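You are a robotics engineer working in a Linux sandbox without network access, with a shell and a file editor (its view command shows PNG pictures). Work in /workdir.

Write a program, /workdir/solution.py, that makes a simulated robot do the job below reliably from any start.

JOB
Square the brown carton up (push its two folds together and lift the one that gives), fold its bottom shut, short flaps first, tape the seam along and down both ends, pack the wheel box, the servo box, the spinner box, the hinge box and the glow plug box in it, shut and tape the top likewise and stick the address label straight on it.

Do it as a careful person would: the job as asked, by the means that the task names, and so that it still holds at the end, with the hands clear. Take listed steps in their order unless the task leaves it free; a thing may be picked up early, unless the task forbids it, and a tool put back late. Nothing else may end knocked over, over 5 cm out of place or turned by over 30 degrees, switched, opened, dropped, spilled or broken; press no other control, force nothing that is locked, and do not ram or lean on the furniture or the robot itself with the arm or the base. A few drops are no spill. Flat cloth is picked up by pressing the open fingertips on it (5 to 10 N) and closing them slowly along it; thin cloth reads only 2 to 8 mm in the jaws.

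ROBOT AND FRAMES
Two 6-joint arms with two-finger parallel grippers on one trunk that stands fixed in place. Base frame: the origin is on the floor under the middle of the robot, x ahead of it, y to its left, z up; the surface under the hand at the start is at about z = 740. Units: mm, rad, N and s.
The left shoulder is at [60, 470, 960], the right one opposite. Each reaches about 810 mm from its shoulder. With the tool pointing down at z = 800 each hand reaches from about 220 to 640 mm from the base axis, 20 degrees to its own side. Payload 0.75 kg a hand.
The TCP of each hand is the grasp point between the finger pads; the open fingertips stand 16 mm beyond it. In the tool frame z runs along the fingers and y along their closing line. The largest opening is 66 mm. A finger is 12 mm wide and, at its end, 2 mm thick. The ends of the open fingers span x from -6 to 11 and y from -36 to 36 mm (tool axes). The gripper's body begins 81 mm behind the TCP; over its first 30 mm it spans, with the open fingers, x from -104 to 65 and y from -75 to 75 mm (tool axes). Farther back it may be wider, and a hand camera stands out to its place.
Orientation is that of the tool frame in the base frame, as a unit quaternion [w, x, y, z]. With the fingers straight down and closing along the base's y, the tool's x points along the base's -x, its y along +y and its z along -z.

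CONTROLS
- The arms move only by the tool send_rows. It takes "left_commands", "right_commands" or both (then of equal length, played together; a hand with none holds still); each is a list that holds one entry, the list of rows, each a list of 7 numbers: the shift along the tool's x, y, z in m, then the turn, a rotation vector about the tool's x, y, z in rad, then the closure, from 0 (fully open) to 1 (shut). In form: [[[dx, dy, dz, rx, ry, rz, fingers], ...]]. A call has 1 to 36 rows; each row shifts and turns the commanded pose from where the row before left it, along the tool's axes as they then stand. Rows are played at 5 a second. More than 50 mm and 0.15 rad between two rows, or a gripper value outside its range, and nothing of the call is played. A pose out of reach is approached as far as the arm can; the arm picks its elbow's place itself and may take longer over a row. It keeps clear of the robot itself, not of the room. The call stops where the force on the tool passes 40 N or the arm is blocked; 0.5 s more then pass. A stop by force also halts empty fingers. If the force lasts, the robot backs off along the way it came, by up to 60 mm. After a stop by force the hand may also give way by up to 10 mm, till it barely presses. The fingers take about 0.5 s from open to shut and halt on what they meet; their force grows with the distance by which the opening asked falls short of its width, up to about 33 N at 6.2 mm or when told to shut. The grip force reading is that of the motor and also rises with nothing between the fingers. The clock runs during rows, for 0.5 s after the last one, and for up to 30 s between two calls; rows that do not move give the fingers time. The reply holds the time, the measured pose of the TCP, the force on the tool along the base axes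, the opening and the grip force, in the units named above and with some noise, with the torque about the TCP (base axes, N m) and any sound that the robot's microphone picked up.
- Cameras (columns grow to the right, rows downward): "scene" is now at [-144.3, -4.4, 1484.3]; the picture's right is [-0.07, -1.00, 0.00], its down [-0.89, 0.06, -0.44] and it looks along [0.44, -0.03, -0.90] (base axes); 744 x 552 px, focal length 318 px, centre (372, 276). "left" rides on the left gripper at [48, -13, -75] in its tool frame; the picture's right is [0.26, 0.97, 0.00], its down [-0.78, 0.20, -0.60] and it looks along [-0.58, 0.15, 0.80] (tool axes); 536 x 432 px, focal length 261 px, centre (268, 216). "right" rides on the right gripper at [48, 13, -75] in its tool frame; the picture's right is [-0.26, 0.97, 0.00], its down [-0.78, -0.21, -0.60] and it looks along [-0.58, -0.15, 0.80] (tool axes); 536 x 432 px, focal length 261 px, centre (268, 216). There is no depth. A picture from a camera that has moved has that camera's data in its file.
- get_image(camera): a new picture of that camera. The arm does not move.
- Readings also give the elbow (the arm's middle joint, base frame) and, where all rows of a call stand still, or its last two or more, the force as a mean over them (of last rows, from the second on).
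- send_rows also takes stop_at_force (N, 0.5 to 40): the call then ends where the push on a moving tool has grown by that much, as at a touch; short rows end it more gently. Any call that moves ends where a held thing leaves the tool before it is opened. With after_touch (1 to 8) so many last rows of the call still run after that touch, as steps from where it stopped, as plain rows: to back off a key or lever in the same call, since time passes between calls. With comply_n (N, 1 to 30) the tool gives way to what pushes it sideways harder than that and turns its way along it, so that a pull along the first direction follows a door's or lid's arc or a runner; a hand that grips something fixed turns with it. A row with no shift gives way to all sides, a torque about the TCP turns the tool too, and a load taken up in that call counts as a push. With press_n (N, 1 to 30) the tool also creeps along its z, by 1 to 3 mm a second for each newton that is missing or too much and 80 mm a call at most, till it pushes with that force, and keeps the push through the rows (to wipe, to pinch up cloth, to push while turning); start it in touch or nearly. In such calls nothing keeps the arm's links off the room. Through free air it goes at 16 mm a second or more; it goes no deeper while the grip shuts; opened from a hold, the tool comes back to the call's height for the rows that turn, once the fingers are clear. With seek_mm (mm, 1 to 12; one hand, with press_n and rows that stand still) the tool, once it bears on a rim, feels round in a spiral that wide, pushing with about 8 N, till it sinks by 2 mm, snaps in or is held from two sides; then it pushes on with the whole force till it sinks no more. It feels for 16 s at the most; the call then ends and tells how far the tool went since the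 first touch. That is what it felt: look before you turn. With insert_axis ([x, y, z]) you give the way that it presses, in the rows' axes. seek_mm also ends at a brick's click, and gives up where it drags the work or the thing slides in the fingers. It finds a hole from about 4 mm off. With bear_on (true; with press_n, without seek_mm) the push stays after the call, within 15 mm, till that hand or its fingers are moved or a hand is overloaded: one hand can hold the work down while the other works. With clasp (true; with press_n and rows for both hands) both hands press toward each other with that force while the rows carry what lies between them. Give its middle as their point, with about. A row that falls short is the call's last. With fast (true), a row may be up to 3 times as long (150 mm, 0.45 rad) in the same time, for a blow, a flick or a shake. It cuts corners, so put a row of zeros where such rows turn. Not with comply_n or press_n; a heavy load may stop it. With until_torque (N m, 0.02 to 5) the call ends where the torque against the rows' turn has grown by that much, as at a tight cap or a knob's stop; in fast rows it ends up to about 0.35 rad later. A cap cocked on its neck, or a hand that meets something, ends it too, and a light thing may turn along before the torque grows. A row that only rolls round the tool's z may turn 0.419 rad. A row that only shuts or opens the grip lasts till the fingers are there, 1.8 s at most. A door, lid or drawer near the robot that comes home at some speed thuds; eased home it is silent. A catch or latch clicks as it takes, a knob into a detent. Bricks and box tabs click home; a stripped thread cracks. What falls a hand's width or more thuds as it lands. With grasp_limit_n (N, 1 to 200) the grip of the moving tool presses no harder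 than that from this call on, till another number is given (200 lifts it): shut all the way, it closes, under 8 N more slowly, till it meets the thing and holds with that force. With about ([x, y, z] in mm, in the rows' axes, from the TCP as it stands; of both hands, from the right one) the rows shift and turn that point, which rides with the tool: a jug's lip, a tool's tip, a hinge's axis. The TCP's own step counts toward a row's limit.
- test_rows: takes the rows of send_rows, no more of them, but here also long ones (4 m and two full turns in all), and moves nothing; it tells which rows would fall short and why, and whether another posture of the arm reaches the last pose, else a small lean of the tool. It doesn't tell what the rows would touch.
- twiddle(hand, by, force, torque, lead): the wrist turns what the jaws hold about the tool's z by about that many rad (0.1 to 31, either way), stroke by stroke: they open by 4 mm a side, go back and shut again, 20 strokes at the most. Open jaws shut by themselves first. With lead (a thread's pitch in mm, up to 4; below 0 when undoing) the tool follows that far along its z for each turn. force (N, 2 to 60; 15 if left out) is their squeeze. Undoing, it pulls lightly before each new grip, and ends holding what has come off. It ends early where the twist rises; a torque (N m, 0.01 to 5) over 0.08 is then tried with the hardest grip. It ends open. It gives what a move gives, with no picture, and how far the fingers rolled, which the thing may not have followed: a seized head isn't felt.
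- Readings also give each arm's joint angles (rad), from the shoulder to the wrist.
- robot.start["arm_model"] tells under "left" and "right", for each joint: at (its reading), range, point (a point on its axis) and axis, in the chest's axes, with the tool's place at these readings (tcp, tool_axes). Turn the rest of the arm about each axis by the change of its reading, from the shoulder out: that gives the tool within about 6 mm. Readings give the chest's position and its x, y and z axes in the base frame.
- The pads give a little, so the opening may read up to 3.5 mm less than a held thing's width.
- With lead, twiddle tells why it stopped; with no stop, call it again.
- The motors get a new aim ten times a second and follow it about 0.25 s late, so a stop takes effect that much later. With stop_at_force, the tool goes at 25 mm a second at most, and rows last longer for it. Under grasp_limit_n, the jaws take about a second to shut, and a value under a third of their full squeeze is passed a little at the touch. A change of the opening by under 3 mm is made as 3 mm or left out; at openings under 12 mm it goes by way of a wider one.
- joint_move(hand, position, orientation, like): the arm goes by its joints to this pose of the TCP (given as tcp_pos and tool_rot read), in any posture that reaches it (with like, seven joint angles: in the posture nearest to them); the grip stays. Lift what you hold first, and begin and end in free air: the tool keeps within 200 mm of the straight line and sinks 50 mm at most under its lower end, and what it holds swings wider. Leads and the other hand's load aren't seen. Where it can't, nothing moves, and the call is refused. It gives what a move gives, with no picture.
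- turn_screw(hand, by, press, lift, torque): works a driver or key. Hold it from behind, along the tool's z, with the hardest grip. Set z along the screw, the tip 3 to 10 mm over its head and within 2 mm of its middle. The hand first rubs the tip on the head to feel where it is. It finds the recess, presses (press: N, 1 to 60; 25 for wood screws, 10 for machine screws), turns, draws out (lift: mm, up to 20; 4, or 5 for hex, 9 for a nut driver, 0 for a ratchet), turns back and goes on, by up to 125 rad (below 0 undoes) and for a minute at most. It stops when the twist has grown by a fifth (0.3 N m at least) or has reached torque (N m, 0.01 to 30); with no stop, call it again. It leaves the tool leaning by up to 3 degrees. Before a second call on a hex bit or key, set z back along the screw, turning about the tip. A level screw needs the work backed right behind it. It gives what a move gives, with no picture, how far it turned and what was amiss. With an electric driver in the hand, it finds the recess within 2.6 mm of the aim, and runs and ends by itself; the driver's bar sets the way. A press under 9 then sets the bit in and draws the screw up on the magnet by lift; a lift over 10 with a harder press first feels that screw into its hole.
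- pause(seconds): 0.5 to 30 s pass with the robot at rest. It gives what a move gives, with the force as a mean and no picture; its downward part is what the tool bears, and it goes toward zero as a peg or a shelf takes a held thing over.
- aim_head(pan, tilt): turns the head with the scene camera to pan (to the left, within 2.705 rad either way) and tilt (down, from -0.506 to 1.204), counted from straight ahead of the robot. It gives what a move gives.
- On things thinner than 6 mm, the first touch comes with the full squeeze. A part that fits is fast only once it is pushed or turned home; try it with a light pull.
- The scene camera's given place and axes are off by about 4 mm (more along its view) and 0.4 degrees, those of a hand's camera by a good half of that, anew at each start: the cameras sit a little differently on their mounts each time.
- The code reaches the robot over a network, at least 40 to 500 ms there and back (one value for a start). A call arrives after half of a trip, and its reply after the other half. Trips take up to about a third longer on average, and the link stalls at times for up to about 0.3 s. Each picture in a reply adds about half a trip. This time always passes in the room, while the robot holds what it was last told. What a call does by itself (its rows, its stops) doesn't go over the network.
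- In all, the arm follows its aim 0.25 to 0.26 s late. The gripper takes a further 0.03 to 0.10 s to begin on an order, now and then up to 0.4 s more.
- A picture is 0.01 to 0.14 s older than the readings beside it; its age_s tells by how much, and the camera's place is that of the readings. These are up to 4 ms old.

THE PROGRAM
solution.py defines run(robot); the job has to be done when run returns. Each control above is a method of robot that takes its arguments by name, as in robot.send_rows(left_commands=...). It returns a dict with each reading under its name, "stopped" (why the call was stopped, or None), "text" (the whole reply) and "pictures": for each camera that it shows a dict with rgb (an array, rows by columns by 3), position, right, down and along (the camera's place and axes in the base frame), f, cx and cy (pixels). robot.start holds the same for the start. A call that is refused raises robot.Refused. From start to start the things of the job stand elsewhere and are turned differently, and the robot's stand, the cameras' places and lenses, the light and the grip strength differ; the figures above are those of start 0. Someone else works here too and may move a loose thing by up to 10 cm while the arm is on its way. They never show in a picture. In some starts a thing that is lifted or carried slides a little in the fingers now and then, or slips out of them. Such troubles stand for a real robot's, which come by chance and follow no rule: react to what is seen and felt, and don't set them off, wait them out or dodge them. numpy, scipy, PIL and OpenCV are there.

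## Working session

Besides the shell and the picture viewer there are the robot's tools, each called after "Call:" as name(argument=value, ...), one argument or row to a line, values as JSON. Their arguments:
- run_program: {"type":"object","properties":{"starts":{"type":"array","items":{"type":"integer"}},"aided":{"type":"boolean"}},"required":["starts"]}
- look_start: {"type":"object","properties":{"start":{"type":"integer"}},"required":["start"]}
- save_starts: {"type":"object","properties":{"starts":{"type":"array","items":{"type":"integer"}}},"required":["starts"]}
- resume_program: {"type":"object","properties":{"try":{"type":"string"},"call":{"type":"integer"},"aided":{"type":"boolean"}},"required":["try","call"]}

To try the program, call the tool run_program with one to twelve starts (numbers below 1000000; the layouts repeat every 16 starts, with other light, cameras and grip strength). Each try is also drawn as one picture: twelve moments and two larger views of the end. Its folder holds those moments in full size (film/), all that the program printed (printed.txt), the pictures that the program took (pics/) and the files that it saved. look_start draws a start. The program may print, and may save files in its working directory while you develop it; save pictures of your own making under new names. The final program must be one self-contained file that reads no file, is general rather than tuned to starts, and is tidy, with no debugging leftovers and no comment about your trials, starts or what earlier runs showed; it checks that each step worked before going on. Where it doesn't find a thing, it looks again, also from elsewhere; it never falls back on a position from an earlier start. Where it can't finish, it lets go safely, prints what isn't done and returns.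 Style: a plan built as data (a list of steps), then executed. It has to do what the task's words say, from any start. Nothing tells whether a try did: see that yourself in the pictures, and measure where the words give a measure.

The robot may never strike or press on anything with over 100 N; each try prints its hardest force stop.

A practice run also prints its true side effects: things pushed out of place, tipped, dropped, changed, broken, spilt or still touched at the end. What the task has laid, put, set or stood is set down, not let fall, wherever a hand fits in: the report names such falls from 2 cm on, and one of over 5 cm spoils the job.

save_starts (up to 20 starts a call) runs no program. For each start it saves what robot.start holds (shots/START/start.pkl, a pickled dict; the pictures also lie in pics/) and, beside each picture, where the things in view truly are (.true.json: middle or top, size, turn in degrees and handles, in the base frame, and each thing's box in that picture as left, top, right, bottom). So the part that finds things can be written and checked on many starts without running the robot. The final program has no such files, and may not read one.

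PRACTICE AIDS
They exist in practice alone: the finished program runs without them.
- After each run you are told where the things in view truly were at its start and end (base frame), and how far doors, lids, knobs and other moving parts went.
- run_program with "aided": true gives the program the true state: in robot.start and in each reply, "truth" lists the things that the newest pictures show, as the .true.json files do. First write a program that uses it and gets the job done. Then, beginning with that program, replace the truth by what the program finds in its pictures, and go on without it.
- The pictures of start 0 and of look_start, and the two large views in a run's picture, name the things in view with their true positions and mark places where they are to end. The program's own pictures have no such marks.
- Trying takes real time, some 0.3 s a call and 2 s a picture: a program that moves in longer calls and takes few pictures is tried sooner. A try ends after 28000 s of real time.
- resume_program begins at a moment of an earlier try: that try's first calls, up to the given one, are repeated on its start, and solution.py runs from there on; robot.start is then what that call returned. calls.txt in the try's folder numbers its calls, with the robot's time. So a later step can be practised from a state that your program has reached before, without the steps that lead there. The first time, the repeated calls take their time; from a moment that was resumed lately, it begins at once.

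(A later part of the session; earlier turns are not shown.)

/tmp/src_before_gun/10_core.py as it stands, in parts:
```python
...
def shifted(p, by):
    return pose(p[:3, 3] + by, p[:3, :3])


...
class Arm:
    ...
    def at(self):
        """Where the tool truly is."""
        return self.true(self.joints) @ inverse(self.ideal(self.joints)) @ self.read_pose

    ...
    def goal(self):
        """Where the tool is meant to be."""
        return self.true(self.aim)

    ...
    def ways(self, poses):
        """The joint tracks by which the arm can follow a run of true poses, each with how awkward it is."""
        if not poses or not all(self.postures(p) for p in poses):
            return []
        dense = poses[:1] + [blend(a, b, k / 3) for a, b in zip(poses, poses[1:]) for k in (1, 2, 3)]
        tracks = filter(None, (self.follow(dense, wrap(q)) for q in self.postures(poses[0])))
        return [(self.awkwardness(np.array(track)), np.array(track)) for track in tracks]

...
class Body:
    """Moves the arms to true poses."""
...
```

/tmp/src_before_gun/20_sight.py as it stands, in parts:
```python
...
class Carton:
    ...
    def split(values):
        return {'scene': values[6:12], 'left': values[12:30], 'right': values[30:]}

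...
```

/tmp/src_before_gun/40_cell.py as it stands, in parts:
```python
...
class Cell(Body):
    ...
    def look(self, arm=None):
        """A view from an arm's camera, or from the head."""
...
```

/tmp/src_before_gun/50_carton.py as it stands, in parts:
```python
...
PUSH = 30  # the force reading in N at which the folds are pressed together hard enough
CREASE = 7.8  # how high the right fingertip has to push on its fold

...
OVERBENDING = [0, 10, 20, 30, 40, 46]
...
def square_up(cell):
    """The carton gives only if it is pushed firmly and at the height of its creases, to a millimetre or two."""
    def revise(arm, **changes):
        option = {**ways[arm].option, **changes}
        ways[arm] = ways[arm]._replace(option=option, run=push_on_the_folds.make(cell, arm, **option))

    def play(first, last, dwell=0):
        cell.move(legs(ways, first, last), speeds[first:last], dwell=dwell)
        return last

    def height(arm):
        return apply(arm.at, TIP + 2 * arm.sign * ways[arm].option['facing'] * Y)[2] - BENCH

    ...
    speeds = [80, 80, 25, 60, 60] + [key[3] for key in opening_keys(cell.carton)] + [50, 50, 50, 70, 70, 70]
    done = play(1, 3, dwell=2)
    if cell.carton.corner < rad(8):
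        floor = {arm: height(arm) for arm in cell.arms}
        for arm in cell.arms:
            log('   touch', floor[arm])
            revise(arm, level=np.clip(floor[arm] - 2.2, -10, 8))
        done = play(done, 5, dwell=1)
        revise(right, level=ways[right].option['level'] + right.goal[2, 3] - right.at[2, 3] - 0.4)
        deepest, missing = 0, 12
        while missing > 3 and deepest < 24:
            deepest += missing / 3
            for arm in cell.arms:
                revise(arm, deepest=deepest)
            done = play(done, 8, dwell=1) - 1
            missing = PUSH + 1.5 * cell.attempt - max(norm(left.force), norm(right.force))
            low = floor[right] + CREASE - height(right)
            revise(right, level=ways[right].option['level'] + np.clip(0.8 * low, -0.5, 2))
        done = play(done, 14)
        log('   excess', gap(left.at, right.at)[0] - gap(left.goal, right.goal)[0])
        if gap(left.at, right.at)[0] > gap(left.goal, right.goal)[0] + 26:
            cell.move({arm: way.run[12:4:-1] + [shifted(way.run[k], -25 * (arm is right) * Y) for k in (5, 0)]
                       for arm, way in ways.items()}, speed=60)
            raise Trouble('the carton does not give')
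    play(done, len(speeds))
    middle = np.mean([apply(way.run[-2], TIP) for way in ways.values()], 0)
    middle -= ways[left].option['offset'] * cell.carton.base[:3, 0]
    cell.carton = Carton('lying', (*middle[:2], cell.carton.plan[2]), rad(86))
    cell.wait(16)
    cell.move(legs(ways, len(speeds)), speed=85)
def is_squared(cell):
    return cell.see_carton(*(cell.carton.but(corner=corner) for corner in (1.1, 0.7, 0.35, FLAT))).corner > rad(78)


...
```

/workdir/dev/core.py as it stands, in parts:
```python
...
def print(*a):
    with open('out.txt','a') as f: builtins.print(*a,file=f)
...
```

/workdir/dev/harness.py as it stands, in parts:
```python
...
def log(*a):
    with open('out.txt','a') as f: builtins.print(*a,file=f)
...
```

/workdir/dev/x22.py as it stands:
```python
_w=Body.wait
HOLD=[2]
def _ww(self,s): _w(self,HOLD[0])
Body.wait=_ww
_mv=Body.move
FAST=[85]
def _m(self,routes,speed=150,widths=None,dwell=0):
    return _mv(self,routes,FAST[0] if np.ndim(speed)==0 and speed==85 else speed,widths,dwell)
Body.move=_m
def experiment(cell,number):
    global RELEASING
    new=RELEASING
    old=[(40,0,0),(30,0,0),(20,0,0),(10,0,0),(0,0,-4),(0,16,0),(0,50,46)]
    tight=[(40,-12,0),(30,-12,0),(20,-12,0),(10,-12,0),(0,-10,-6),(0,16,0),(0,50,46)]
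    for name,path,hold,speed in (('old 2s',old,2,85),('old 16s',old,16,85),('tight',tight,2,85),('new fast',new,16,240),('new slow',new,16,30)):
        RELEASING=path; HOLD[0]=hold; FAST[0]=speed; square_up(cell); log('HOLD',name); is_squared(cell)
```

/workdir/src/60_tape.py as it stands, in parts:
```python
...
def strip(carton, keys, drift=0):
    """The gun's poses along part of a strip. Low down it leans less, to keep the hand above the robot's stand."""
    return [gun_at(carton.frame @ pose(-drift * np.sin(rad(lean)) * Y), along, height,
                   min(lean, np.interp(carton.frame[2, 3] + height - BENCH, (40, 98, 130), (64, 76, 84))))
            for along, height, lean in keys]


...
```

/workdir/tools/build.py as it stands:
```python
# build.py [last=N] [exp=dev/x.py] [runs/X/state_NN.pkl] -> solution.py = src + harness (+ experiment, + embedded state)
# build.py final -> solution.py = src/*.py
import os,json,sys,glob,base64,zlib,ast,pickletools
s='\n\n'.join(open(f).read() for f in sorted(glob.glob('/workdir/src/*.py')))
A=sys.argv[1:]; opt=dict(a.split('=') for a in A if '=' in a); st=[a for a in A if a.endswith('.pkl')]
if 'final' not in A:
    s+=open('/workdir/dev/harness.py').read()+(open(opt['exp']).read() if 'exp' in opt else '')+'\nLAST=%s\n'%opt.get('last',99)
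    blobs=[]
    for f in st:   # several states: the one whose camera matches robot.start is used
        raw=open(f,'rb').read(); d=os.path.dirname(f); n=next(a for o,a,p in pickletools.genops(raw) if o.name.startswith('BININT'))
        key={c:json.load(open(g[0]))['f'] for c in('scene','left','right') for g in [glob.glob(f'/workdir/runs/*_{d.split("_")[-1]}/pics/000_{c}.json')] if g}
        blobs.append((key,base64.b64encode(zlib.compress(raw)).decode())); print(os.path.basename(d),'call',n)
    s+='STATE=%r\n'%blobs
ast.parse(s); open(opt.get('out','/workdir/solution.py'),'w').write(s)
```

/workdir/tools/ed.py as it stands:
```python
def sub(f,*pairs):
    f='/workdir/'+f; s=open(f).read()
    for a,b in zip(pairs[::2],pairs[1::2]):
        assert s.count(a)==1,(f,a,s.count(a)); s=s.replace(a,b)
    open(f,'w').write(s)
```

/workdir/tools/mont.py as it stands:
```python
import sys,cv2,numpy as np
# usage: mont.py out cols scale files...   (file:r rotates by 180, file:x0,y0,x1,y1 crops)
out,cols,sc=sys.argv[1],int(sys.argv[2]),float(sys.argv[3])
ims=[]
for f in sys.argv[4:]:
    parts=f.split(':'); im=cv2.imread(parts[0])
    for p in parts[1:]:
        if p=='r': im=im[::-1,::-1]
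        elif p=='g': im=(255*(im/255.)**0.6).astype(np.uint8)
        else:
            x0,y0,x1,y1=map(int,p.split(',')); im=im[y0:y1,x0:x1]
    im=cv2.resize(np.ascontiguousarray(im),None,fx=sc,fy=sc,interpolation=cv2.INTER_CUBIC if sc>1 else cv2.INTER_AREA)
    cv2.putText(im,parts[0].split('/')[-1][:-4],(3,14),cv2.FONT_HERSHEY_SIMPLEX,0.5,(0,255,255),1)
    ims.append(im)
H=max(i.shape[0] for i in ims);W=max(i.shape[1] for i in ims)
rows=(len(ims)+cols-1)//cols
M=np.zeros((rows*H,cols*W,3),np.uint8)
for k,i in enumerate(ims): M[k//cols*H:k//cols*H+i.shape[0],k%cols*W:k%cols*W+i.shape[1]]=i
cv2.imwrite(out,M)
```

```bash
cd /workdir && cat > tools/sq2 <<'E'
#!/usr/bin/env python3
# squaring: right tip height above its touch level through the pushes; outcome
import sys,glob,re
for run in sys.argv[1:]:
  for d in sorted(glob.glob(f'/workdir/runs/{int(run):03d}_start*')):
    try: t=open(d+'/out.txt').read()
    except Exception: continue
    for m in re.finditer(r'(    m [^\n]*\n)   touch[^\n]*\n   touch[^\n]*\n((?:    m [^\n]*\n)+)   excess (\S+)',t):
        P=lambda l:[list(map(float,re.findall(r'-?\d+\.?\d*',h))) for h in re.split(r' r\[',l.split('l[')[1])]
        a=P(m[1]); M=[P(l) for l in m[2].strip('\n').split('\n') if ' l[' in l and ' r[' in l]
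        z=lambda m,j:m[j][2]+m[j][5]
        print(d.split('/')[-1].ljust(13),'RF%2d'%a[1][9],'R',' '.join('%4.1f'%(z(b,1)-z(a,1)) for b in M[:-1]).ljust(36),'| L %.1f'%(z(M[-2],0)-z(a,0)),'| push L%d R%d'%(M[-2][0][8],M[-2][1][8]),'excess %.0f'%float(m[3]))
E
tools/sq2 93 96 98 99 100 104 105 106 107 | cut -c1-120
```

```text
096_start80   RF23 R 16.5  7.8  7.7                       | L -0.5 | push L25 R-17 excess 15
096_start83   RF19 R 15.0  7.6  6.3  6.1  5.8  5.8        | L -0.3 | push L24 R-23 excess 13
096_start84   RF16 R 15.8  7.3  7.1  7.1  7.1             | L -0.1 | push L24 R-19 excess 16
096_start85   RF24 R 16.0  8.2  8.5  8.6                  | L 0.1 | push L27 R-19 excess 15
096_start86   RF15 R 15.0  7.8  8.6  9.6                  | L 0.2 | push L25 R-14 excess 14
096_start87   RF18 R 16.1  6.6  6.1  5.9  6.1             | L -0.3 | push L26 R-23 excess 13
096_start88   RF14 R 16.1  7.7  7.6                       | L 0.8 | push L24 R-21 excess 11
096_start89   RF18 R 16.6  6.8  6.9  6.8                  | L -0.3 | push L25 R-23 excess 12
096_start90   RF16 R 17.6  5.3  5.0  4.8  4.9  4.7  4.8   | L 0.0 | push L24 R-19 excess 41
096_start90   RF20 R 15.7  8.6  8.7  8.4  8.2             | L -0.3 | push L26 R-18 excess 18
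096_start92   RF13 R 16.4  7.6  7.4  7.5  7.1  7.2        | L 0.3 | push L23 R-20 excess 17
096_start94   RF12 R 14.2  7.1  5.4  5.7  5.5  5.4  5.4  5.4 | L 0.5 | push L25 R-18 excess 36
096_start94   RF14 R 15.1  6.8  6.2  5.8                  | L 0.6 | push L22 R-17 excess 16
096_start95   RF13 R 16.8  5.9  5.7  5.6  5.4  5.0  5.0   | L -0.5 | push L26 R-26 excess 37
096_start95   RF13 R 16.3  8.1  6.7  6.9  6.2  6.4        | L 0.5 | push L26 R-23 excess 15
098_start85   RF20 R 15.9  8.7  7.9                       | L -0.3 | push L22 R-14 excess 15
099_start85   RF20 R 15.9  8.7  7.9  8.3                  | L 0.1 | push L26 R-18 excess 15
100_start85   RF20 R 16.2  7.9  8.2  8.3                  | L 0.2 | push L27 R-18 excess 15
104_start100  RF14 R 17.6  7.3  7.5  6.5  6.6             | L 0.0 | push L23 R-18 excess 14
104_start101  RF19 R 16.6  7.8  8.4  8.1  8.0             | L 0.2 | push L26 R-18 excess 14
104_start102  RF12 R 15.8  9.0  9.6                       | L 0.1 | push L23 R-12 excess 15
104_start103  RF14 R 16.6  6.8  6.9  6.5  5.8             | L -0.2 | push L24 R-16 excess 11
104_start104  RF12 R 16.5  7.6  6.6  6.7                  | L 0.0 | push L21 R-16 excess 10
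104_start106  RF10 R 17.8  7.9  7.9  8.6  7.8  7.3  7.7   | L -0.7 | push L23 R-15 excess 16
104_start108  RF10 R 16.1  7.4  8.3  8.0  7.6  8.2  7.8  6.9 | L -0.9 | push L25 R-24 excess 14
104_start110  RF12 R 15.0  7.3  7.8  7.3                  | L -0.7 | push L20 R-16 excess 13
104_start96   RF20 R 16.3  6.5  7.8  7.7                  | L -0.7 | push L24 R-18 excess 13
104_start97   RF15 R 16.3  7.7  7.1                       | L 0.4 | push L23 R-13 excess 13
104_start98   RF16 R 15.0  9.0  9.1  8.4                  | L 0.2 | push L22 R-20 excess 13
104_start99   RF15 R 16.1  7.4  8.3  7.8  7.3  7.8  7.3   | L -0.7 | push L24 R-22 excess 11
106_start103  RF12 R 16.3  6.3  5.4  5.1  6.1             | L -0.3 | push L23 R-15 excess 10
107_start103  RF15 R 17.2  4.7  4.3  4.3  5.4  6.5        | L 0.2 | push L25 R-20 excess 35
```

```bash
cd /workdir && cat tools/ed.py && python3 - <<'E'
exec(open('/workdir/tools/ed.py').read())
sub('src/50_carton.py',
"""        revise(right, level=ways[right].option['level'] + right.goal[2, 3] - right.at[2, 3] - 0.4)
        deepest, missing = 0, 12
""",
"""        raise_right(right.goal[2, 3] - right.at[2, 3])
        for _ in range(4):
            done = play(done, 7, dwell=1) - 1
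            low = floor[right] + CREASE - height(right)
            if abs(low) < 0.6:
                break
            raise_right(0.8 * low)
        deepest, missing = 0, 12
""",
"""            low = floor[right] + CREASE - height(right)
            revise(right, level=ways[right].option['level'] + np.clip(0.8 * low, -0.5, 2))
""",
"""            raise_right(np.clip(0.8 * (floor[right] + CREASE - height(right)), -0.5, 2))
""",
"""    def play(first, last, dwell=0):
""",
"""    def raise_right(by):
        revise(right, level=ways[right].option['level'] + by)

    def play(first, last, dwell=0):
""",
"shifted(way.run[k], -25 * (arm is right) * Y)","shifted(way.run[k], (-25 if arm is right else 12) * Y)",
"CREASE = 7.8","CREASE = 8.0")
E
python3 tools/build.py exp=dev/x22.py runs/104_start103/state_03.pkl
```

```text
def sub(f,*pairs):
    f='/workdir/'+f; s=open(f).read()
    for a,b in zip(pairs[::2],pairs[1::2]):
        assert s.count(a)==1,(f,a,s.count(a)); s=s.replace(a,b)
    open(f,'w').write(s)
104_start103 call 35
```

Call:
resume_program(
  try="104_start103",
  call=35,
  aided=true,
)

```text
start 103: the program ran to its end; ended at 225 s after 46 calls; force stops 0; side effects: none; picture: runs/108_start103/film.png
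truly, at the start (base frame, mm): brown carton middle [420.0, 40.0, 742.0], turned -90.0 degrees; wheel box middle [530.0, 240.0, 753.0], turned 9.0 degrees; brown carton inside top [375.0, 40.0, 818.0], turned -90.0 degrees; servo box middle [312.0, 287.0, 755.0], turned -175.0 degrees; spinner box middle [565.0, 348.0, 760.0], turned -172.0 degrees; hinge box middle [464.0, 398.0, 750.0], turned -10.0 degrees; glow plug box middle [349.0, 394.0, 751.0], turned -132.0 degrees; address label middle [555.0, -325.0, 815.0], turned -90.0 degrees; brown carton left bottom flap middle [335.0, 75.0, 748.0], turned to 0.0 degrees (shut 90.0, open 0.0); brown carton left wall middle [420.0, 75.0, 748.0], turned to 2.0 degrees (shut 90.0, open 0.0); brown carton back bottom flap middle [331.0, -110.0, 751.0], turned to 0.0 degrees (shut 90.0, open 0.0); brown carton front bottom flap middle [331.0, 40.0, 742.0], turned to 0.0 degrees (shut 90.0, open 0.0); brown carton back wall middle [420.0, -110.0, 751.0], turned to 178.0 degrees (shut 90.0, open 0.0); brown carton left top flap middle [505.0, 75.0, 748.0], turned to 0.0 degrees (shut 90.0, open 0.0); brown carton front top flap middle [509.0, 40.0, 742.0], turned to 0.0 degrees (shut 90.0, open 0.0); brown carton back top flap middle [509.0, -110.0, 751.0], turned to 0.0 degrees (shut 90.0, open 0.0)
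truly, at the end (base frame, mm): brown carton middle [421.0, -108.0, 742.0], turned -90.0 degrees; wheel box middle [530.0, 240.0, 753.0], turned 9.0 degrees; servo box middle [312.0, 287.0, 755.0], turned -175.0 degrees; spinner box middle [565.0, 348.0, 760.0], turned -172.0 degrees; hinge box middle [464.0, 398.0, 750.0], turned -10.0 degrees; glow plug box middle [349.0, 394.0, 751.0], turned -132.0 degrees; address label middle [555.0, -325.0, 815.0], turned -90.0 degrees; brown carton back wall middle [421.0, -164.0, 884.0], turned to 112.1 degrees (shut 90.0, open 0.0); brown carton left wall middle [422.0, -24.0, 814.0], turned to 67.9 degrees (shut 90.0, open 0.0); brown carton right wall middle [421.0, -248.0, 813.0], turned to 67.9 degrees (shut 90.0, open 0.0); brown carton back bottom flap middle [332.0, -164.0, 884.0], turned to 0.0 degrees (shut 90.0, open 0.0); brown carton back top flap middle [510.0, -164.0, 884.0], turned to 0.0 degrees (shut 90.0, open 0.0); brown carton left bottom flap middle [337.0, -24.0, 814.0], turned to 0.0 degrees (shut 90.0, open 0.0); brown carton left top flap middle [507.0, -25.0, 814.0], turned to 0.0 degrees (shut 90.0, open 0.0); brown carton right bottom flap middle [336.0, -247.0, 812.0], turned to -0.0 degrees (shut 90.0, open 0.0); carton leaflet middle [627.0, -15.0, 885.0], turned -90.0 degrees
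truly, parts that move: brown carton left bottom flap turns from 90 (shut) to 0 (open) degrees: 0 at the start, 0 to 0 on the way, 0 at the end; brown carton left wall turns from 90 (shut) to 0 (open) degrees: 2 at the start, 2 to 132.2 on the way, 67.9 at the end; brown carton back bottom flap turns from 90 (shut) to 0 (open) degrees: 0 at the start, 0 to 0 on the way, 0 at the end; brown carton front bottom flap turns from 90 (shut) to 0 (open) degrees: 0 at the start, 0 to 0.1 on the way, 0 at the end; brown carton back wall turns from 90 (shut) to 0 (open) degrees: 178 at the start, 47.8 to 178 on the way, 112.1 at the end; brown carton left top flap turns from 90 (shut) to 0 (open) degrees: 0 at the start, 0 to 0 on the way, 0 at the end; brown carton front top flap turns from 90 (shut) to 0 (open) degrees: 0 at the start, 0 to 0.1 on the way, 0.1 at the end; brown carton back top flap turns from 90 (shut) to 0 (open) degrees: 0 at the start, 0 to 0 on the way, 0 at the end
```

```bash
cd /workdir && tools/sq2 108; M=1 L=1 W=400 tools/brief 108 103 | grep -v '^ way' | sed 's/ [a-z]*f=-\?0//g; s/ w0.0 g2[23]//g; s/ide\[.*//; s/bw=[0-9]* //; s/rw=[0-9]* //' | grep -A1 'HOLD\|TROUBLE' | cut -c1-150
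```

```text
108_start103  RF11 R 16.4  8.2  8.2  7.1  7.0             | L -0.1 | push L22 R-18 excess 12
HOLD old 2s
 look v024s 52 lw=81 ton[419.0, -61.0, 742.0] -90.0 0
--
HOLD old 16s
 look v026s 59 lw=73 ton[420.0, -84.0, 742.0] -90.0 0
--
HOLD tight
 look v028s 66 lw=71 ton[420.0, -93.0, 742.0] -90.0 0
--
HOLD new fast
 look v030s 73 lw=68 ton[421.0, -100.0, 742.0] -90.0 0
--
HOLD new slow
 look v032s 81 lw=67 ton[421.0, -108.0, 742.0] -90.0 0
```

```bash
cd /workdir && cat > dev/x22.py <<'E'
_w=Body.wait
HOLD=[0.5]
def _ww(self,s):
    t=self.trail; self.look(); _w(self,HOLD[0]); self.trail=t
Body.wait=_ww
def experiment(cell,number):
    global RELEASING,OVERBENDING
    new=RELEASING
    old=[(40,0,0),(30,0,0),(20,0,0),(10,0,0),(0,0,-4),(0,16,0),(0,50,46)]
    for name,path,last in (('new 0.5s',new,46),('old 56',old,56),('old 46',old,46)):
        RELEASING=path; OVERBENDING=[0,10,20,30,40,last]; square_up(cell); log('HOLD',name); is_squared(cell)
E
python3 tools/build.py exp=dev/x22.py runs/104_start103/state_03.pkl
```

```text
104_start103 call 35
```

Call:
resume_program(
  try="104_start103",
  call=35,
  aided=true,
)

```text
start 103: the program ran to its end; ended at 135 s after 37 calls; force stops 0; side effects: none; picture: runs/109_start103/film.png
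truly, at the start (base frame, mm): brown carton middle [420.0, 40.0, 742.0], turned -90.0 degrees; wheel box middle [530.0, 240.0, 753.0], turned 9.0 degrees; brown carton inside top [375.0, 40.0, 818.0], turned -90.0 degrees; servo box middle [312.0, 287.0, 755.0], turned -175.0 degrees; spinner box middle [565.0, 348.0, 760.0], turned -172.0 degrees; hinge box middle [464.0, 398.0, 750.0], turned -10.0 degrees; glow plug box middle [349.0, 394.0, 751.0], turned -132.0 degrees; address label middle [555.0, -325.0, 815.0], turned -90.0 degrees; brown carton left bottom flap middle [335.0, 75.0, 748.0], turned to 0.0 degrees (shut 90.0, open 0.0); brown carton left wall middle [420.0, 75.0, 748.0], turned to 2.0 degrees (shut 90.0, open 0.0); brown carton back bottom flap middle [331.0, -110.0, 751.0], turned to 0.0 degrees (shut 90.0, open 0.0); brown carton front bottom flap middle [331.0, 40.0, 742.0], turned to 0.0 degrees (shut 90.0, open 0.0); brown carton back wall middle [420.0, -110.0, 751.0], turned to 178.0 degrees (shut 90.0, open 0.0); brown carton left top flap middle [505.0, 75.0, 748.0], turned to 0.0 degrees (shut 90.0, open 0.0); brown carton front top flap middle [509.0, 40.0, 742.0], turned to 0.0 degrees (shut 90.0, open 0.0); brown carton back top flap middle [509.0, -110.0, 751.0], turned to 0.0 degrees (shut 90.0, open 0.0)
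truly, at the end (base frame, mm): brown carton middle [422.0, -102.0, 742.0], turned -90.0 degrees; wheel box middle [530.0, 240.0, 753.0], turned 9.0 degrees; servo box middle [312.0, 287.0, 755.0], turned -175.0 degrees; spinner box middle [565.0, 348.0, 760.0], turned -172.0 degrees; hinge box middle [464.0, 398.0, 750.0], turned -10.0 degrees; glow plug box middle [349.0, 394.0, 751.0], turned -132.0 degrees; address label middle [555.0, -325.0, 815.0], turned -90.0 degrees; brown carton left wall middle [423.0, -8.0, 817.0], turned to 76.4 degrees (shut 90.0, open 0.0); brown carton right wall middle [422.0, -231.0, 816.0], turned to 76.4 degrees (shut 90.0, open 0.0); brown carton back wall middle [422.0, -137.0, 891.0], turned to 103.6 degrees (shut 90.0, open 0.0); brown carton left bottom flap middle [338.0, -7.0, 817.0], turned to 0.0 degrees (shut 90.0, open 0.0); brown carton left top flap middle [508.0, -8.0, 817.0], turned to 0.0 degrees (shut 90.0, open 0.0); brown carton right bottom flap middle [337.0, -231.0, 816.0], turned to -0.0 degrees (shut 90.0, open 0.0); brown carton back bottom flap middle [333.0, -137.0, 891.0], turned to 0.0 degrees (shut 90.0, open 0.0); brown carton back top flap middle [511.0, -137.0, 891.0], turned to 0.0 degrees (shut 90.0, open 0.0); brown carton front bottom flap middle [333.0, -101.0, 742.0], turned to 0.0 degrees (shut 90.0, open 0.0)
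truly, parts that move: brown carton left bottom flap turns from 90 (shut) to 0 (open) degrees: 0 at the start, 0 to 0 on the way, 0 at the end; brown carton left wall turns from 90 (shut) to 0 (open) degrees: 2 at the start, 2 to 132 on the way, 76.4 at the end; brown carton back bottom flap turns from 90 (shut) to 0 (open) degrees: 0 at the start, 0 to 0 on the way, 0 at the end; brown carton front bottom flap turns from 90 (shut) to 0 (open) degrees: 0 at the start, 0 to 0 on the way, 0 at the end; brown carton back wall turns from 90 (shut) to 0 (open) degrees: 178 at the start, 48 to 178 on the way, 103.6 at the end; brown carton left top flap turns from 90 (shut) to 0 (open) degrees: 0 at the start, 0 to 0 on the way, 0 at the end; brown carton front top flap turns from 90 (shut) to 0 (open) degrees: 0 at the start, 0 to 0.1 on the way, 0.1 at the end; brown carton back top flap turns from 90 (shut) to 0 (open) degrees: 0 at the start, 0 to 0 on the way, 0 at the end
```

```bash
cd /workdir && tools/sq2 109; M=1 L=1 W=400 tools/brief 109 103 | grep -v '^ way' | sed 's/ [a-z]*f=-\?0//g; s/ w0.0 g2[23]//g; s/ide\[.*//; s/bw=[0-9]* //; s/rw=[0-9]* //' | grep 'HOLD\|TROUBLE\|look' | cut -c1-150
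```

```text
109_start103  RF15 R 16.7  7.4  7.7  8.9  7.3  7.5  8.1  7.7 | L -0.2 | push L24 R-19 excess 12
 look v023s 41 lw=2 ton[420.0, 40.0, 742.0] -90.0 0 
 look v024s 53 lw=132 ton[417.0, -83.0, 835.0] -91.0 53
HOLD new 0.5s
 look v025s 56 lw=70 ton[418.0, -47.0, 742.0] -90.0 0
 look v026s 58 lw=70 ton[418.0, -47.0, 742.0] -90.0 0
 look v027s 61 lw=67 ton[419.0, -83.0, 742.0] -90.0 0
HOLD old 56
 look v028s 64 lw=67 ton[419.0, -83.0, 742.0] -90.0 0
 look v029s 66 lw=67 ton[419.0, -83.0, 742.0] -90.0 0
 look v030s 69 lw=78 ton[422.0, -102.0, 742.0] -90.0 0
HOLD old 46
 look v031s 72 lw=76 ton[422.0, -102.0, 742.0] -90.0 0
```

```bash
cd /workdir && grep -n -A8 "def bent" /tmp/src_before_gun/50_carton.py | head -5; ls runs/096_start85 | grep -v "^v0\|state" ; grep -h -B1 -A3 "OVERBENDING = \|bent(angle) for" runs/096_start85/solution.py 2>/dev/null | cut -c1-200; python3 tools/mont.py v/m.png 3 1.6 runs/109_start103/v024s.png:230,130,560,400 runs/109_start103/v027s.png:230,130,560,400 runs/109_start103/v030s.png:230,130,560,400
```

```text
43:    def bent(angle, out=0, up=0):
44-        return tip((LENGTH * np.cos(rad(angle)) + 1.5 + out - shift, LENGTH * np.sin(rad(angle)) + 17.5 + up,
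45-                    np.interp(angle, (0, 20), (45, 60))), (-1.5 - out - shift, WIDTH + 4.5 + 0.6 * up, 60))
46-
47-    side, rise = -WIDTH * np.cos(carton.corner) - 12, WIDTH * np.sin(carton.corner)
calls.txt
film
film.png
out.txt
pics
printed.txt
solution.py
# Card springs back, so it is then bent on past square by raising the left fold about the bottom right one.
OVERBENDING = [0, 10, 20, 30, 40, 46]


def opening_keys(carton):
--
    run += [opened(*key[:3]) for key in opening_keys(carton)]
    run += [bent(angle) for angle in OVERBENDING + OVERBENDING[-2:0:-1]]
    return run + [bent(2, 3, -4), bent(0, 20, 6), bent(0, 50, 46)]
```

View /workdir/v/m.png

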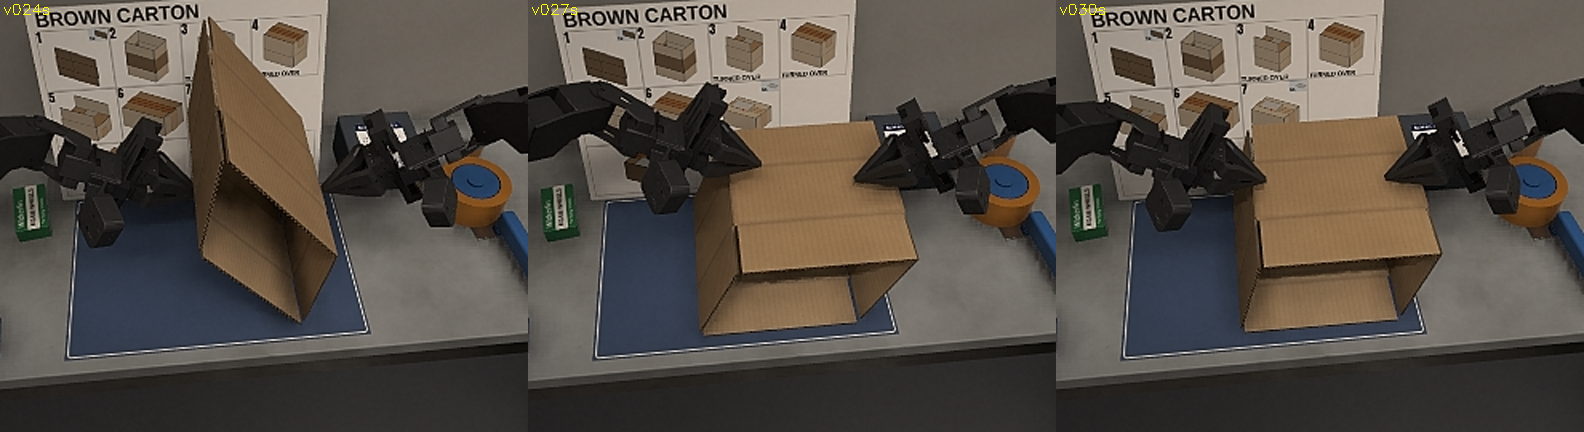

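```bash
cd /workdir && M=1 L=1 W=400 tools/brief 96 85 3 4 | grep -v '^ way' | sed 's/ [a-z]*f=-\?0//g; s/ w0.0 g[0-9]*//g; s/ide\[.*//; s/bw=[0-9]* //; s/rw=[0-9]* //' | sed -n '11,20p' | cut -c1-230; for r in 98 99; do M=1 L=1 W=400 tools/brief $r 85 3 4 | grep -v '^ way' | sed 's/ [a-z]*f=-\?0//g; s/ w0.0 g[0-9]*//g; s/ide\[.*//; s/bw=[0-9]* //; s/rw=[0-9]* //' | awk '/excess/{p=1} p' | tail -n 22 | head -n 20| paste - - | cut -c1-200; echo; done
```

```text
 m 67 102s l[317 1 753] e[2.6 8.4 -0.8] 1.0 F[-10 27 15] r[352 -365 760] e[8.3 -13.5 0.2] 2.5 F[5 -19 -1]
 m 68 106s l[316 7 761] e[1 6.6 -8.5] 0.9 F[4 -1 -7] r[348 -327 858] e[7.2 -5 3.5] 1.6 F[1 -6 -2]
 excess 15.089490045068487
 m 69 111s l[322 -31 920] e[13.1 13.9 -13.4] 2.3 F[-1 20 -3] r[334 -213 900] e[5.6 -9.3 -3.1] 1.5 F[0 -17 2]
 TEXT 71 [stopped in row 15 (left hand): the force on the tool passed its limit at 45 N (the readings are from after the stop); the commanded pose is now the measured one]
 TROUBLE a move was cut short: stopped in row 15 (left hand): the force on the tool passed its limit at 45 N (the readings are from after the stop); the commanded pose is now the measured one
 m 71 131s l[309 83 811] e[14.4 -63.2 4.9] 8.1 F[1 0 0] r[340 -262 927] e[-5.8 45.9 -30.3] 0.5 F[0 0 0]
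 TEXT 74 [stopped in row 32 (left hand): the force on the tool passed its limit at 43 N (the readings are from after the stop); the commanded pose is now the measured one]
 TROUBLE a move was cut short: stopped in row 32 (left hand): the force on the tool passed its limit at 43 N (the readings are from after the stop); the commanded pose is now the measured one
 m 74 140s l[314 22 816] e[13.9 -6.8 -0.9] 19.7 F[1 -4 0] r[354 -386 814] e[-15.1 174.4 90.5] 19.8 F[1 1 3]
 look v036s 86 lw=130 ton[363.0, -105.0, 817.0] -85.0 44 	 look v037l 87 
 m 88 114s l[322 -31 920] e[1.2 3.2 -6] 0.8 F[0 6 -4] r[334 -213 900] e[3.4 -2.2 0.1] 0.2 F[0 -3 3]	 look v038s 89 lw=135 ton[364.0, -111.0, 825.0] -87.0 50 
 look v039l 90 	 m 92 132s l[320 -15 903] e[2.3 0.9 2.5] 0.5 F[4 0 2] r[334 -213 900] e[3.2 -3 -0.6] 0.3 F[-1 -2 5]
 m 93 133s l[318 7 872] e[5.8 2.5 4.5] 0.7 F[2 6 8] r[334 -213 900] e[3.5 -2.9 -0.1] 0.4 F[-1 -2 5]	 m 94 134s l[316 23 837] e[4.5 3.9 0.7] 0.7 F[1 7 5] r[334 -213 900] e[3.6 -2.3 0.7] 0.6 F[0 -2 7]
 look v040s 95 lw=110 ton[362.0, -85.0, 787.0] -87.0 24 	 look v041l 96 
 m 97 135s l[315 31 802] e[3.4 5.4 -3] 0.6 F[-4 14 5] r[334 -213 900] e[3.7 -2 1.2] 0.6 F[0 -2 8]	 look v042s 98 lw=100 ton[361.0, -81.0, 767.0] -86.0 14 
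 look v043l 99 	 m 100 136s l[314 36 768] e[0.8 2 -2] 0.3 F[-5 7 3] r[335 -216 898] e[3.5 -0.2 4] 0.8 F[1 1 7]
 look v044s 101 lw=92 ton[360.0, -81.0, 751.0] -86.0 5 	 look v045l 102 
 m 103 138s l[312 53 771] e[0.1 -0.5 -2.2] 0.1 F[4 -5 -5] r[336 -233 904] e[1.2 -0.5 -0.5] 0.5 F[6 2 -4]	 look v046s 104 lw=85 ton[360.0, -80.0, 742.0] -86.0 0 
 look v047l 105 	 m 106 139s l[309 83 811] e[1.3 -1.5 -1.9] 0.2 F[3 -4 -4] r[340 -262 928] e[1.3 -0 1.1] 0.6 F[0 2 -5]

 excess 15.03163712005039	 m 69 108s l[322 -31 920] e[13.3 14.1 -14.2] 2.3 F[0 20 -4] r[334 -213 900] e[4.8 -8.9 -3.3] 1.3 F[1 -16 2]
 look v026s 70 lw=135 ton[363.0, -160.0, 788.0] -93.0 24	 look v027l 71 
 look v028r 72 	 TEXT 74 [stopped in row 15 (left hand): the force on the tool passed its limit at 47 N (the readings are from after the stop); the commanded pose is now the measured one]
 TROUBLE a move was cut short: stopped in row 15 (left hand): the force on the tool passed its limit at 47 N (the readings are from after the stop); the commanded pose is now the measured one	 m 74 12
 look v029s 75 lw=110 ton[352.0, -132.0, 742.0] -93.0 0	 look v030l 76 
```

```bash
cd /workdir && for d in runs/104_start* runs/096_start* runs/093_start*; do python3 - $d <<'E'
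import sys,re
t=open(sys.argv[1]+'/out.txt').read()
for m in re.finditer(r'excess [^\n]*\n(    m [^\n]*)\n([^\n]*)\n((?:[^\n]*\n){1,2})',t):
    if ' r[' not in m[1]: continue
    P=[list(map(float,re.findall(r'-?\d+\.?\d*',h))) for h in re.split(r' r\[',m[1].split('l[')[1])]
    if P[0][2]<900: continue
    g=[[p[i] for i in range(3)] for p in P]; a=[[p[i]+p[i+3] for i in range(3)] for p in P]
    d=lambda q:sum((x-y)**2 for x,y in zip(*q))**.5
    print(sys.argv[1][5:].replace('_start','/'),'%.0f'%(d(a)-d(g)),'Lz%.0f'%P[0][5],re.findall(r'lw=\d+',m[2]+m[3])[:1],end='; ')
E
done
```

```text
104/100 5 Lz-4 ['lw=82']; 104/101 4 Lz-5 ['lw=85']; 104/102 14 Lz-9 ['lw=92']; 104/103 3 Lz-4 ['lw=74']; 104/104 1 Lz-2 ['lw=81']; 104/106 5 Lz-7 ['lw=82']; 104/108 4 Lz-4 ['lw=79']; 104/110 5 Lz-3 ['lw=83']; 104/96 20 Lz-10 ['lw=111']; 104/97 3 Lz-5 ['lw=83']; 104/98 4 Lz-6 ['lw=80']; 104/99 3 Lz-6 ['lw=78']; 096/80 9 Lz-11 ['lw=92']; 096/83 4 Lz-10 ['lw=86']; 096/84 7 Lz-6 ['lw=86']; 096/85 22 Lz-13 []; 096/86 21 Lz-10 ['lw=92']; 096/87 2 Lz-6 ['lw=85']; 096/88 2 Lz-3 ['lw=86']; 096/89 2 Lz-5 ['lw=86']; 096/90 7 Lz-9 ['lw=85']; 096/92 4 Lz-9 ['lw=84']; 096/94 4 Lz-4 ['lw=85']; 096/95 5 Lz-6 ['lw=85']; 
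```

```bash
cd /workdir && M=1 L=1 W=400 tools/brief 104 106 4 5 | sed 's/ [a-z]*f=-\?0//g; s/ide\[.*//; s/bw=[0-9]* //; s/rw=[0-9]* //' | cut -c1-170; cat src/30_finders.py | sed -n '1,142p' | grep -n -A42 "^def find_box"
```

```text
== 4 stand it bottom up (call 97, 186s, cpu 17)
 way lift_by_the_flap r {tilt: 35, lag: 17, swerve: 10, facing: -1} cost 10.7 slack 0.58 q5 0.30 q3 0.76 {}
 m 98 190s r[503 -140 988] e[-1.4 -0.3 -1.7] 0.5 F[8 4 -1] w43.7 g0
 m 100 193s r[372 -97 923] e[-0 3 0.2] 0.5 F[1 1 1] w43.7 g0
 look v029s 101 lw=82 ton[517.0, -71.0, 742.0] -87.0 0 
 m 102 195s r[412 -86 894] e[-0.9 1.7 0.3] 0.4 F[-3 -5 2] w43.7 g0
 m 103 197s r[412 -86 894] e[2.6 6.2 9.8] 1.6 F[-5 -5 11] w14.4 g33
 m 104 201s r[459 -46 976] e[11.9 -5.2 41.1] 5.5 F[5 -3 27] w3.0 g33
 m 105 203s r[459 -46 976] e[1.1 2 3.5] 0.7 F[0 -1 3] w44.0 g0
 m 106 205s r[457 -57 1039] e[0.4 -0.6 -3.3] 0.3 F[-1 1 -4] w44.0 g0
 look v030s 107 bbf=-6 ltf=1 lw=91 ton[429.0, -149.0, 843.0] -47.0 55 
 m 108 211s l[330 420 1080] e[0.8 1.1 -1.4] 0.5 F[5 -1 1] w0.0 g26 r[330 -420 1080] e[0.2 1.5 3.2] 0.8 F[6 1 2] w44.0 g0
 look v031s 109 bbf=-7 lbf=1 lw=82 ton[369.0, -223.0, 742.0] -45.0 0 
 carton lying [377 -232] az 46 corner 81 [-0 -0 -1 0] sup 0.85
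 CHECK FAILED stand it bottom up
 way lift_by_the_flap r {tilt: 15, lag: 17, swerve: 20, facing: 1} cost 5.8 slack 0.30 q5 0.77 q3 0.71 {}
 m 110 217s r[282 -357 906] e[0.7 0.4 -1.9] 0.8 F[3 -1 2] w44.0 g0
 look v032s 111 bbf=-7 lbf=1 lw=82 ton[369.0, -223.0, 742.0] -45.0 0 
 m 112 219s r[301 -312 893] e[2.5 0.5 0.3] 0.4 F[-4 -1 5] w44.0 g0
 m 113 221s r[301 -312 893] e[6.8 0.7 6.4] 2.3 F[-4 -5 16] w4.1 g32
 m 114 225s r[462 -49 976] e[0.1 1 9.1] 1.2 F[2 3 7] w2.2 g33
 m 115 227s r[462 -49 976] e[-1.2 0.2 0.8] 0.5 F[0 1 2] w43.7 g0
 m 116 229s r[465 -64 1037] e[-0.4 0.1 -4.4] 0.3 F[0 0 -4] w43.7 g0
 look v033s 117 bbf=1 lbf=1 lw=89 ton[375.0, -158.0, 866.0] -37.0 90 
 carton bottom up [425 -97] az 144 corner 86 [-2 2 3 1] sup 0.86
== 5 fold the short bottom flaps (call 117, 229s, cpu 21)
 way short_fold l {side: 1, lean: 22, deepest: 172} cost 2.6 slack 0.30 q5 1.02 q3 0.67 {other arm: 7}
 way short_fold r {side: -1, lean: 22, deepest: 172} cost 4.9 slack 0.63 q5 0.84 q3 0.85 {other arm: 7}
 m 118 234s l[325 -39 1041] e[-1.8 2 -2.8] 0.5 F[-7 10 -4] w30.0 g0 r[524 -155 1041] e[0.4 -1.2 -5.5] 0.5 F[12 5 3] w29.6 g0
 look v034s 119 bbf=1 lbf=1 lw=89 ton[375.0, -158.0, 866.0] -37.0 90 
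 m 120 240s l[333 -66 879] e[12.9 0.6 3.1] 2.2 F[15 -16 6] w11.8 g0 r[516 -128 879] e[-11.2 18.3 7.7] 2.2 F[-5 8 12] w12.2 g0
 m 122 250s l[370 -85 1009] e[-1.3 0.8 -10.8] 0.5 F[-8 10 -4] w14.4 g0 r[479 -109 1009] e[0.1 0 -4.8] 0.3 F[0 1 -4] w13.7 g0
 look v035s 123 lbf=98 ltf=1 lw=87 rbf=98 ton[372.0, -157.0, 866.0] -33.0 90 
 carton bottom up [418 -95] az 148 corner 85 [-0 5 1 99] sup 0.77
 CHECK FAILED fold the short bottom flaps
 way short_fold l {side: 1, lean: 22, deepest: 172} cost 1.3 slack 0.34 q5 0.98 q3 0.73 {other arm: 7}
 way short_fold r {side: -1, lean: 22, deepest: 172} cost 4.5 slack 0.61 q5 0.86 q3 0.79 {other arm: 7}
 m 124 252s l[318 -47 1042] e[-1.2 -1 -2.2] 0.4 F[6 -11 3] w30.3 g0 r[517 -142 1042] e[-2.1 0.5 -2.9] 0.6 F[-11 -6 -4] w30.0 g0
 look v036s 125 lbf=98 lw=87 rbf=98 ton[372.0, -157.0, 866.0] -33.0 90 
 m 126 258s l[324 -71 879] e[13.5 0.9 8.1] 2.6 F[10 -8 6] w11.8 g0 r[511 -118 879] e[-12.1 16.7 5.1] 1.6 F[-8 6 8] w12.6 g0
 m 128 267s l[362 -87 1009] e[-1.3 1.5 -11.4] 0.6 F[-5 9 -5] w14.4 g0 r[473 -103 1009] e[-0.1 -0.9 -4.1] 0.6 F[0 0 -4] w14.4 g0
 look v037s 129 lbf=94 ltf=1 lw=87 rbf=92 ton[368.0, -151.0, 866.0] -34.0 90 
 carton bottom up [416 -89] az 147 corner 85 [-1 92 1 94] sup 0.79
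47:def find_box(view, name, region, mat):
48-    """A box's frame on the bench and its size as it lies (length, width, height), or None."""
49-    size, hue = BOXES[name]
50-    image = view.tint(hue, 8, 0.28, 0.42) if hue < 90 else view.tint(hue, 20, 0.18, 0.3)
51-    places = apply(inverse(mat), view.onto(np.indices(image.shape[::-1]).T + 0.5, BENCH + size[2]))
52-    image[(places[..., 0] < FRONT_EDGE - size[2]) | (places[..., 1] > LEFT_EDGE - 10)] = 0
53-    if hue > 200:
54-        on_mat = (view.covered_by(apply(mat, MAT * 1.04), 4) > 0) & (image > 0.5)
55-        if on_mat.any():
56-            image[on_mat & (view.saturation < 1.45 * min(np.median(view.saturation[on_mat]), 0.45))] = 0
57-    middle, fullness = densest(view, image, region, size[2] * 0.7, 14)
58-    if fullness < 0.12:
59-        return None
60-    middle = filled(view, image, middle, 0.8 * norm(size))[1]
61-    image, middle = filled(view, image, middle, 0.5 * norm(size) + 18)
62-    results = []
63-    for order, handicap in (((0, 1, 2), 0), ((0, 2, 1), 0.15), ((1, 2, 0), 0.15)):
64-        lie = size[list(order)]
65-        shape = cuboid(lie * (-0.5, -0.5, 0), lie * (0.5, 0.5, 1))[None]
66-        rough, _ = search(view, image, shape, on_bench(*middle[:2], 0), 21, rad(np.arange(0, 180, 10)), 3)
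67-        plan, support = fit([(view, image)], lambda p: apply(on_bench(*p), shape), plan_of(rough), (10, 10, 0.2), (6, 3))
68-        results.append((support - handicap, on_bench(*plan), lie))
69-        if results[0][0] > 0.75:
70-            break
71-    support, frame, lie = max(results, key=lambda result: result[0])
72-    return (frame, lie) if support > 0.45 else None
73-
74-
75-def lies_inside(view, name, carton):
76-    """Whether a box shows in the open carton. Those that are near the card's hue have a stronger colour than it."""
77-    size, hue = BOXES[name]
78-    floor = apply(carton.base, grid(range(-100, 101, 5), range(-65, 66, 5), 10))
79-    card = np.median(view.at(floor, view.saturation)[view.at(floor, cardlike(view)) > 0.5])
80-    image = view.tint(hue, 8, 1.25 * card, 1.45 * card) if hue < 90 else view.tint(hue, 20, 0.18, 0.3)
81-    return densest(view, image * (view.light > 0.25), (carton.base, (96, 62)), size[2] + 5, 14)[1] > 0.15
82-
83-
84-def gun_sights(view):
85-    return [(view, edges_in(view.tint(31, 9, 0.5, 0.75))), (view, edges_in(view.tint(217, 18, 0.15, 0.4)))]
86-
87-
88-def find_gun(view, region):
89-    """The frame of the tape gun as it lies on the bench, or None."""
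```

```bash
cd /workdir && grep -n -A16 "^def find_carton" src/*.py | cut -d- -f3- ; grep -n -B1 -A22 "    def fitted" src/20_sight.py | cut -d- -f2- | head -50; grep -n -A3 "^def ramp" src/*.py
```

```text
src/20_sight.py:302:def find_carton(view, likely):
    """The carton's state in a picture, given the states that it is likely to be in, or None."""
    found = max((guess.fitted(view) for guess in likely), key=lambda state: state.support)
    if found.support < 0.75:
        found = max([found] + [guess.sought(view) for guess in likely], key=lambda state: state.support)
    return found if found.support > 0.6 else None


# ---------------------------------------------------------------- the mat, by which all cameras are calibrated

MAT_HALF, LINE_HALF = vec(142, 207, 0), vec(140.7, 205.7, 0)
MAT = cuboid(-MAT_HALF, MAT_HALF)[None]
LINE = np.vstack([grid((-1, 1), np.linspace(-0.96, 0.96, 44)), grid(np.linspace(-0.95, 0.95, 30), (-1, 1))])
ARM_ERRORS = np.r_[0.02, 0.015, 0.015, 0.05, 0.04, 0.04, [4] * 3, [0.004] * 3, [2] * 3, [0.003] * 3]
HEAD_ERRORS = vec(4, 4, 7, 0.006, 0.006, 0.006)



283:    def fitted(self, view):
        """The like state that fits a picture best, with the share of its outline that the picture bears out."""
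        def state(values):
            return Carton(self.stance, values[:3], values[3], values[4:])

        give = [0.002] * 5 if self.corner <= FLAT else [0.15] + [0.03] * 4 if self.stance == 'lying' else [0.08] + [0.25] * 4
        values, support = fit([(view, cardlike(view))], lambda v: state(v).shape,
                              np.r_[self.plan, self.corner, self.flaps], [15, 15, 0.15] + give, (10, 6, 4, 3))
        found = state(values).but(corner=self.corner) if self.corner <= FLAT else state(values)
        found.support = support
        return found

    def sought(self, view):
        """The same, for a carton that may have been moved."""
        rough, _ = search(view, cv2.blur(cardlike(view), (5, 5)), apply(inverse(self.base), self.shape), self.base,
                          140, rad(np.arange(-48, 49, 6)), 7)
        return self.but(plan=plan_of(rough)).fitted(view)


def find_carton(view, likely):
    """The carton's state in a picture, given the states that it is likely to be in, or None."""
    found = max((guess.fitted(view) for guess in likely), key=lambda state: state.support)
    if found.support < 0.75:
src/20_sight.py:97:def ramp(values, low, high):
src/20_sight.py-98-    return np.clip((values - low) / (high - low), 0, 1)
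src/20_sight.py-99-
src/20_sight.py-100-
```

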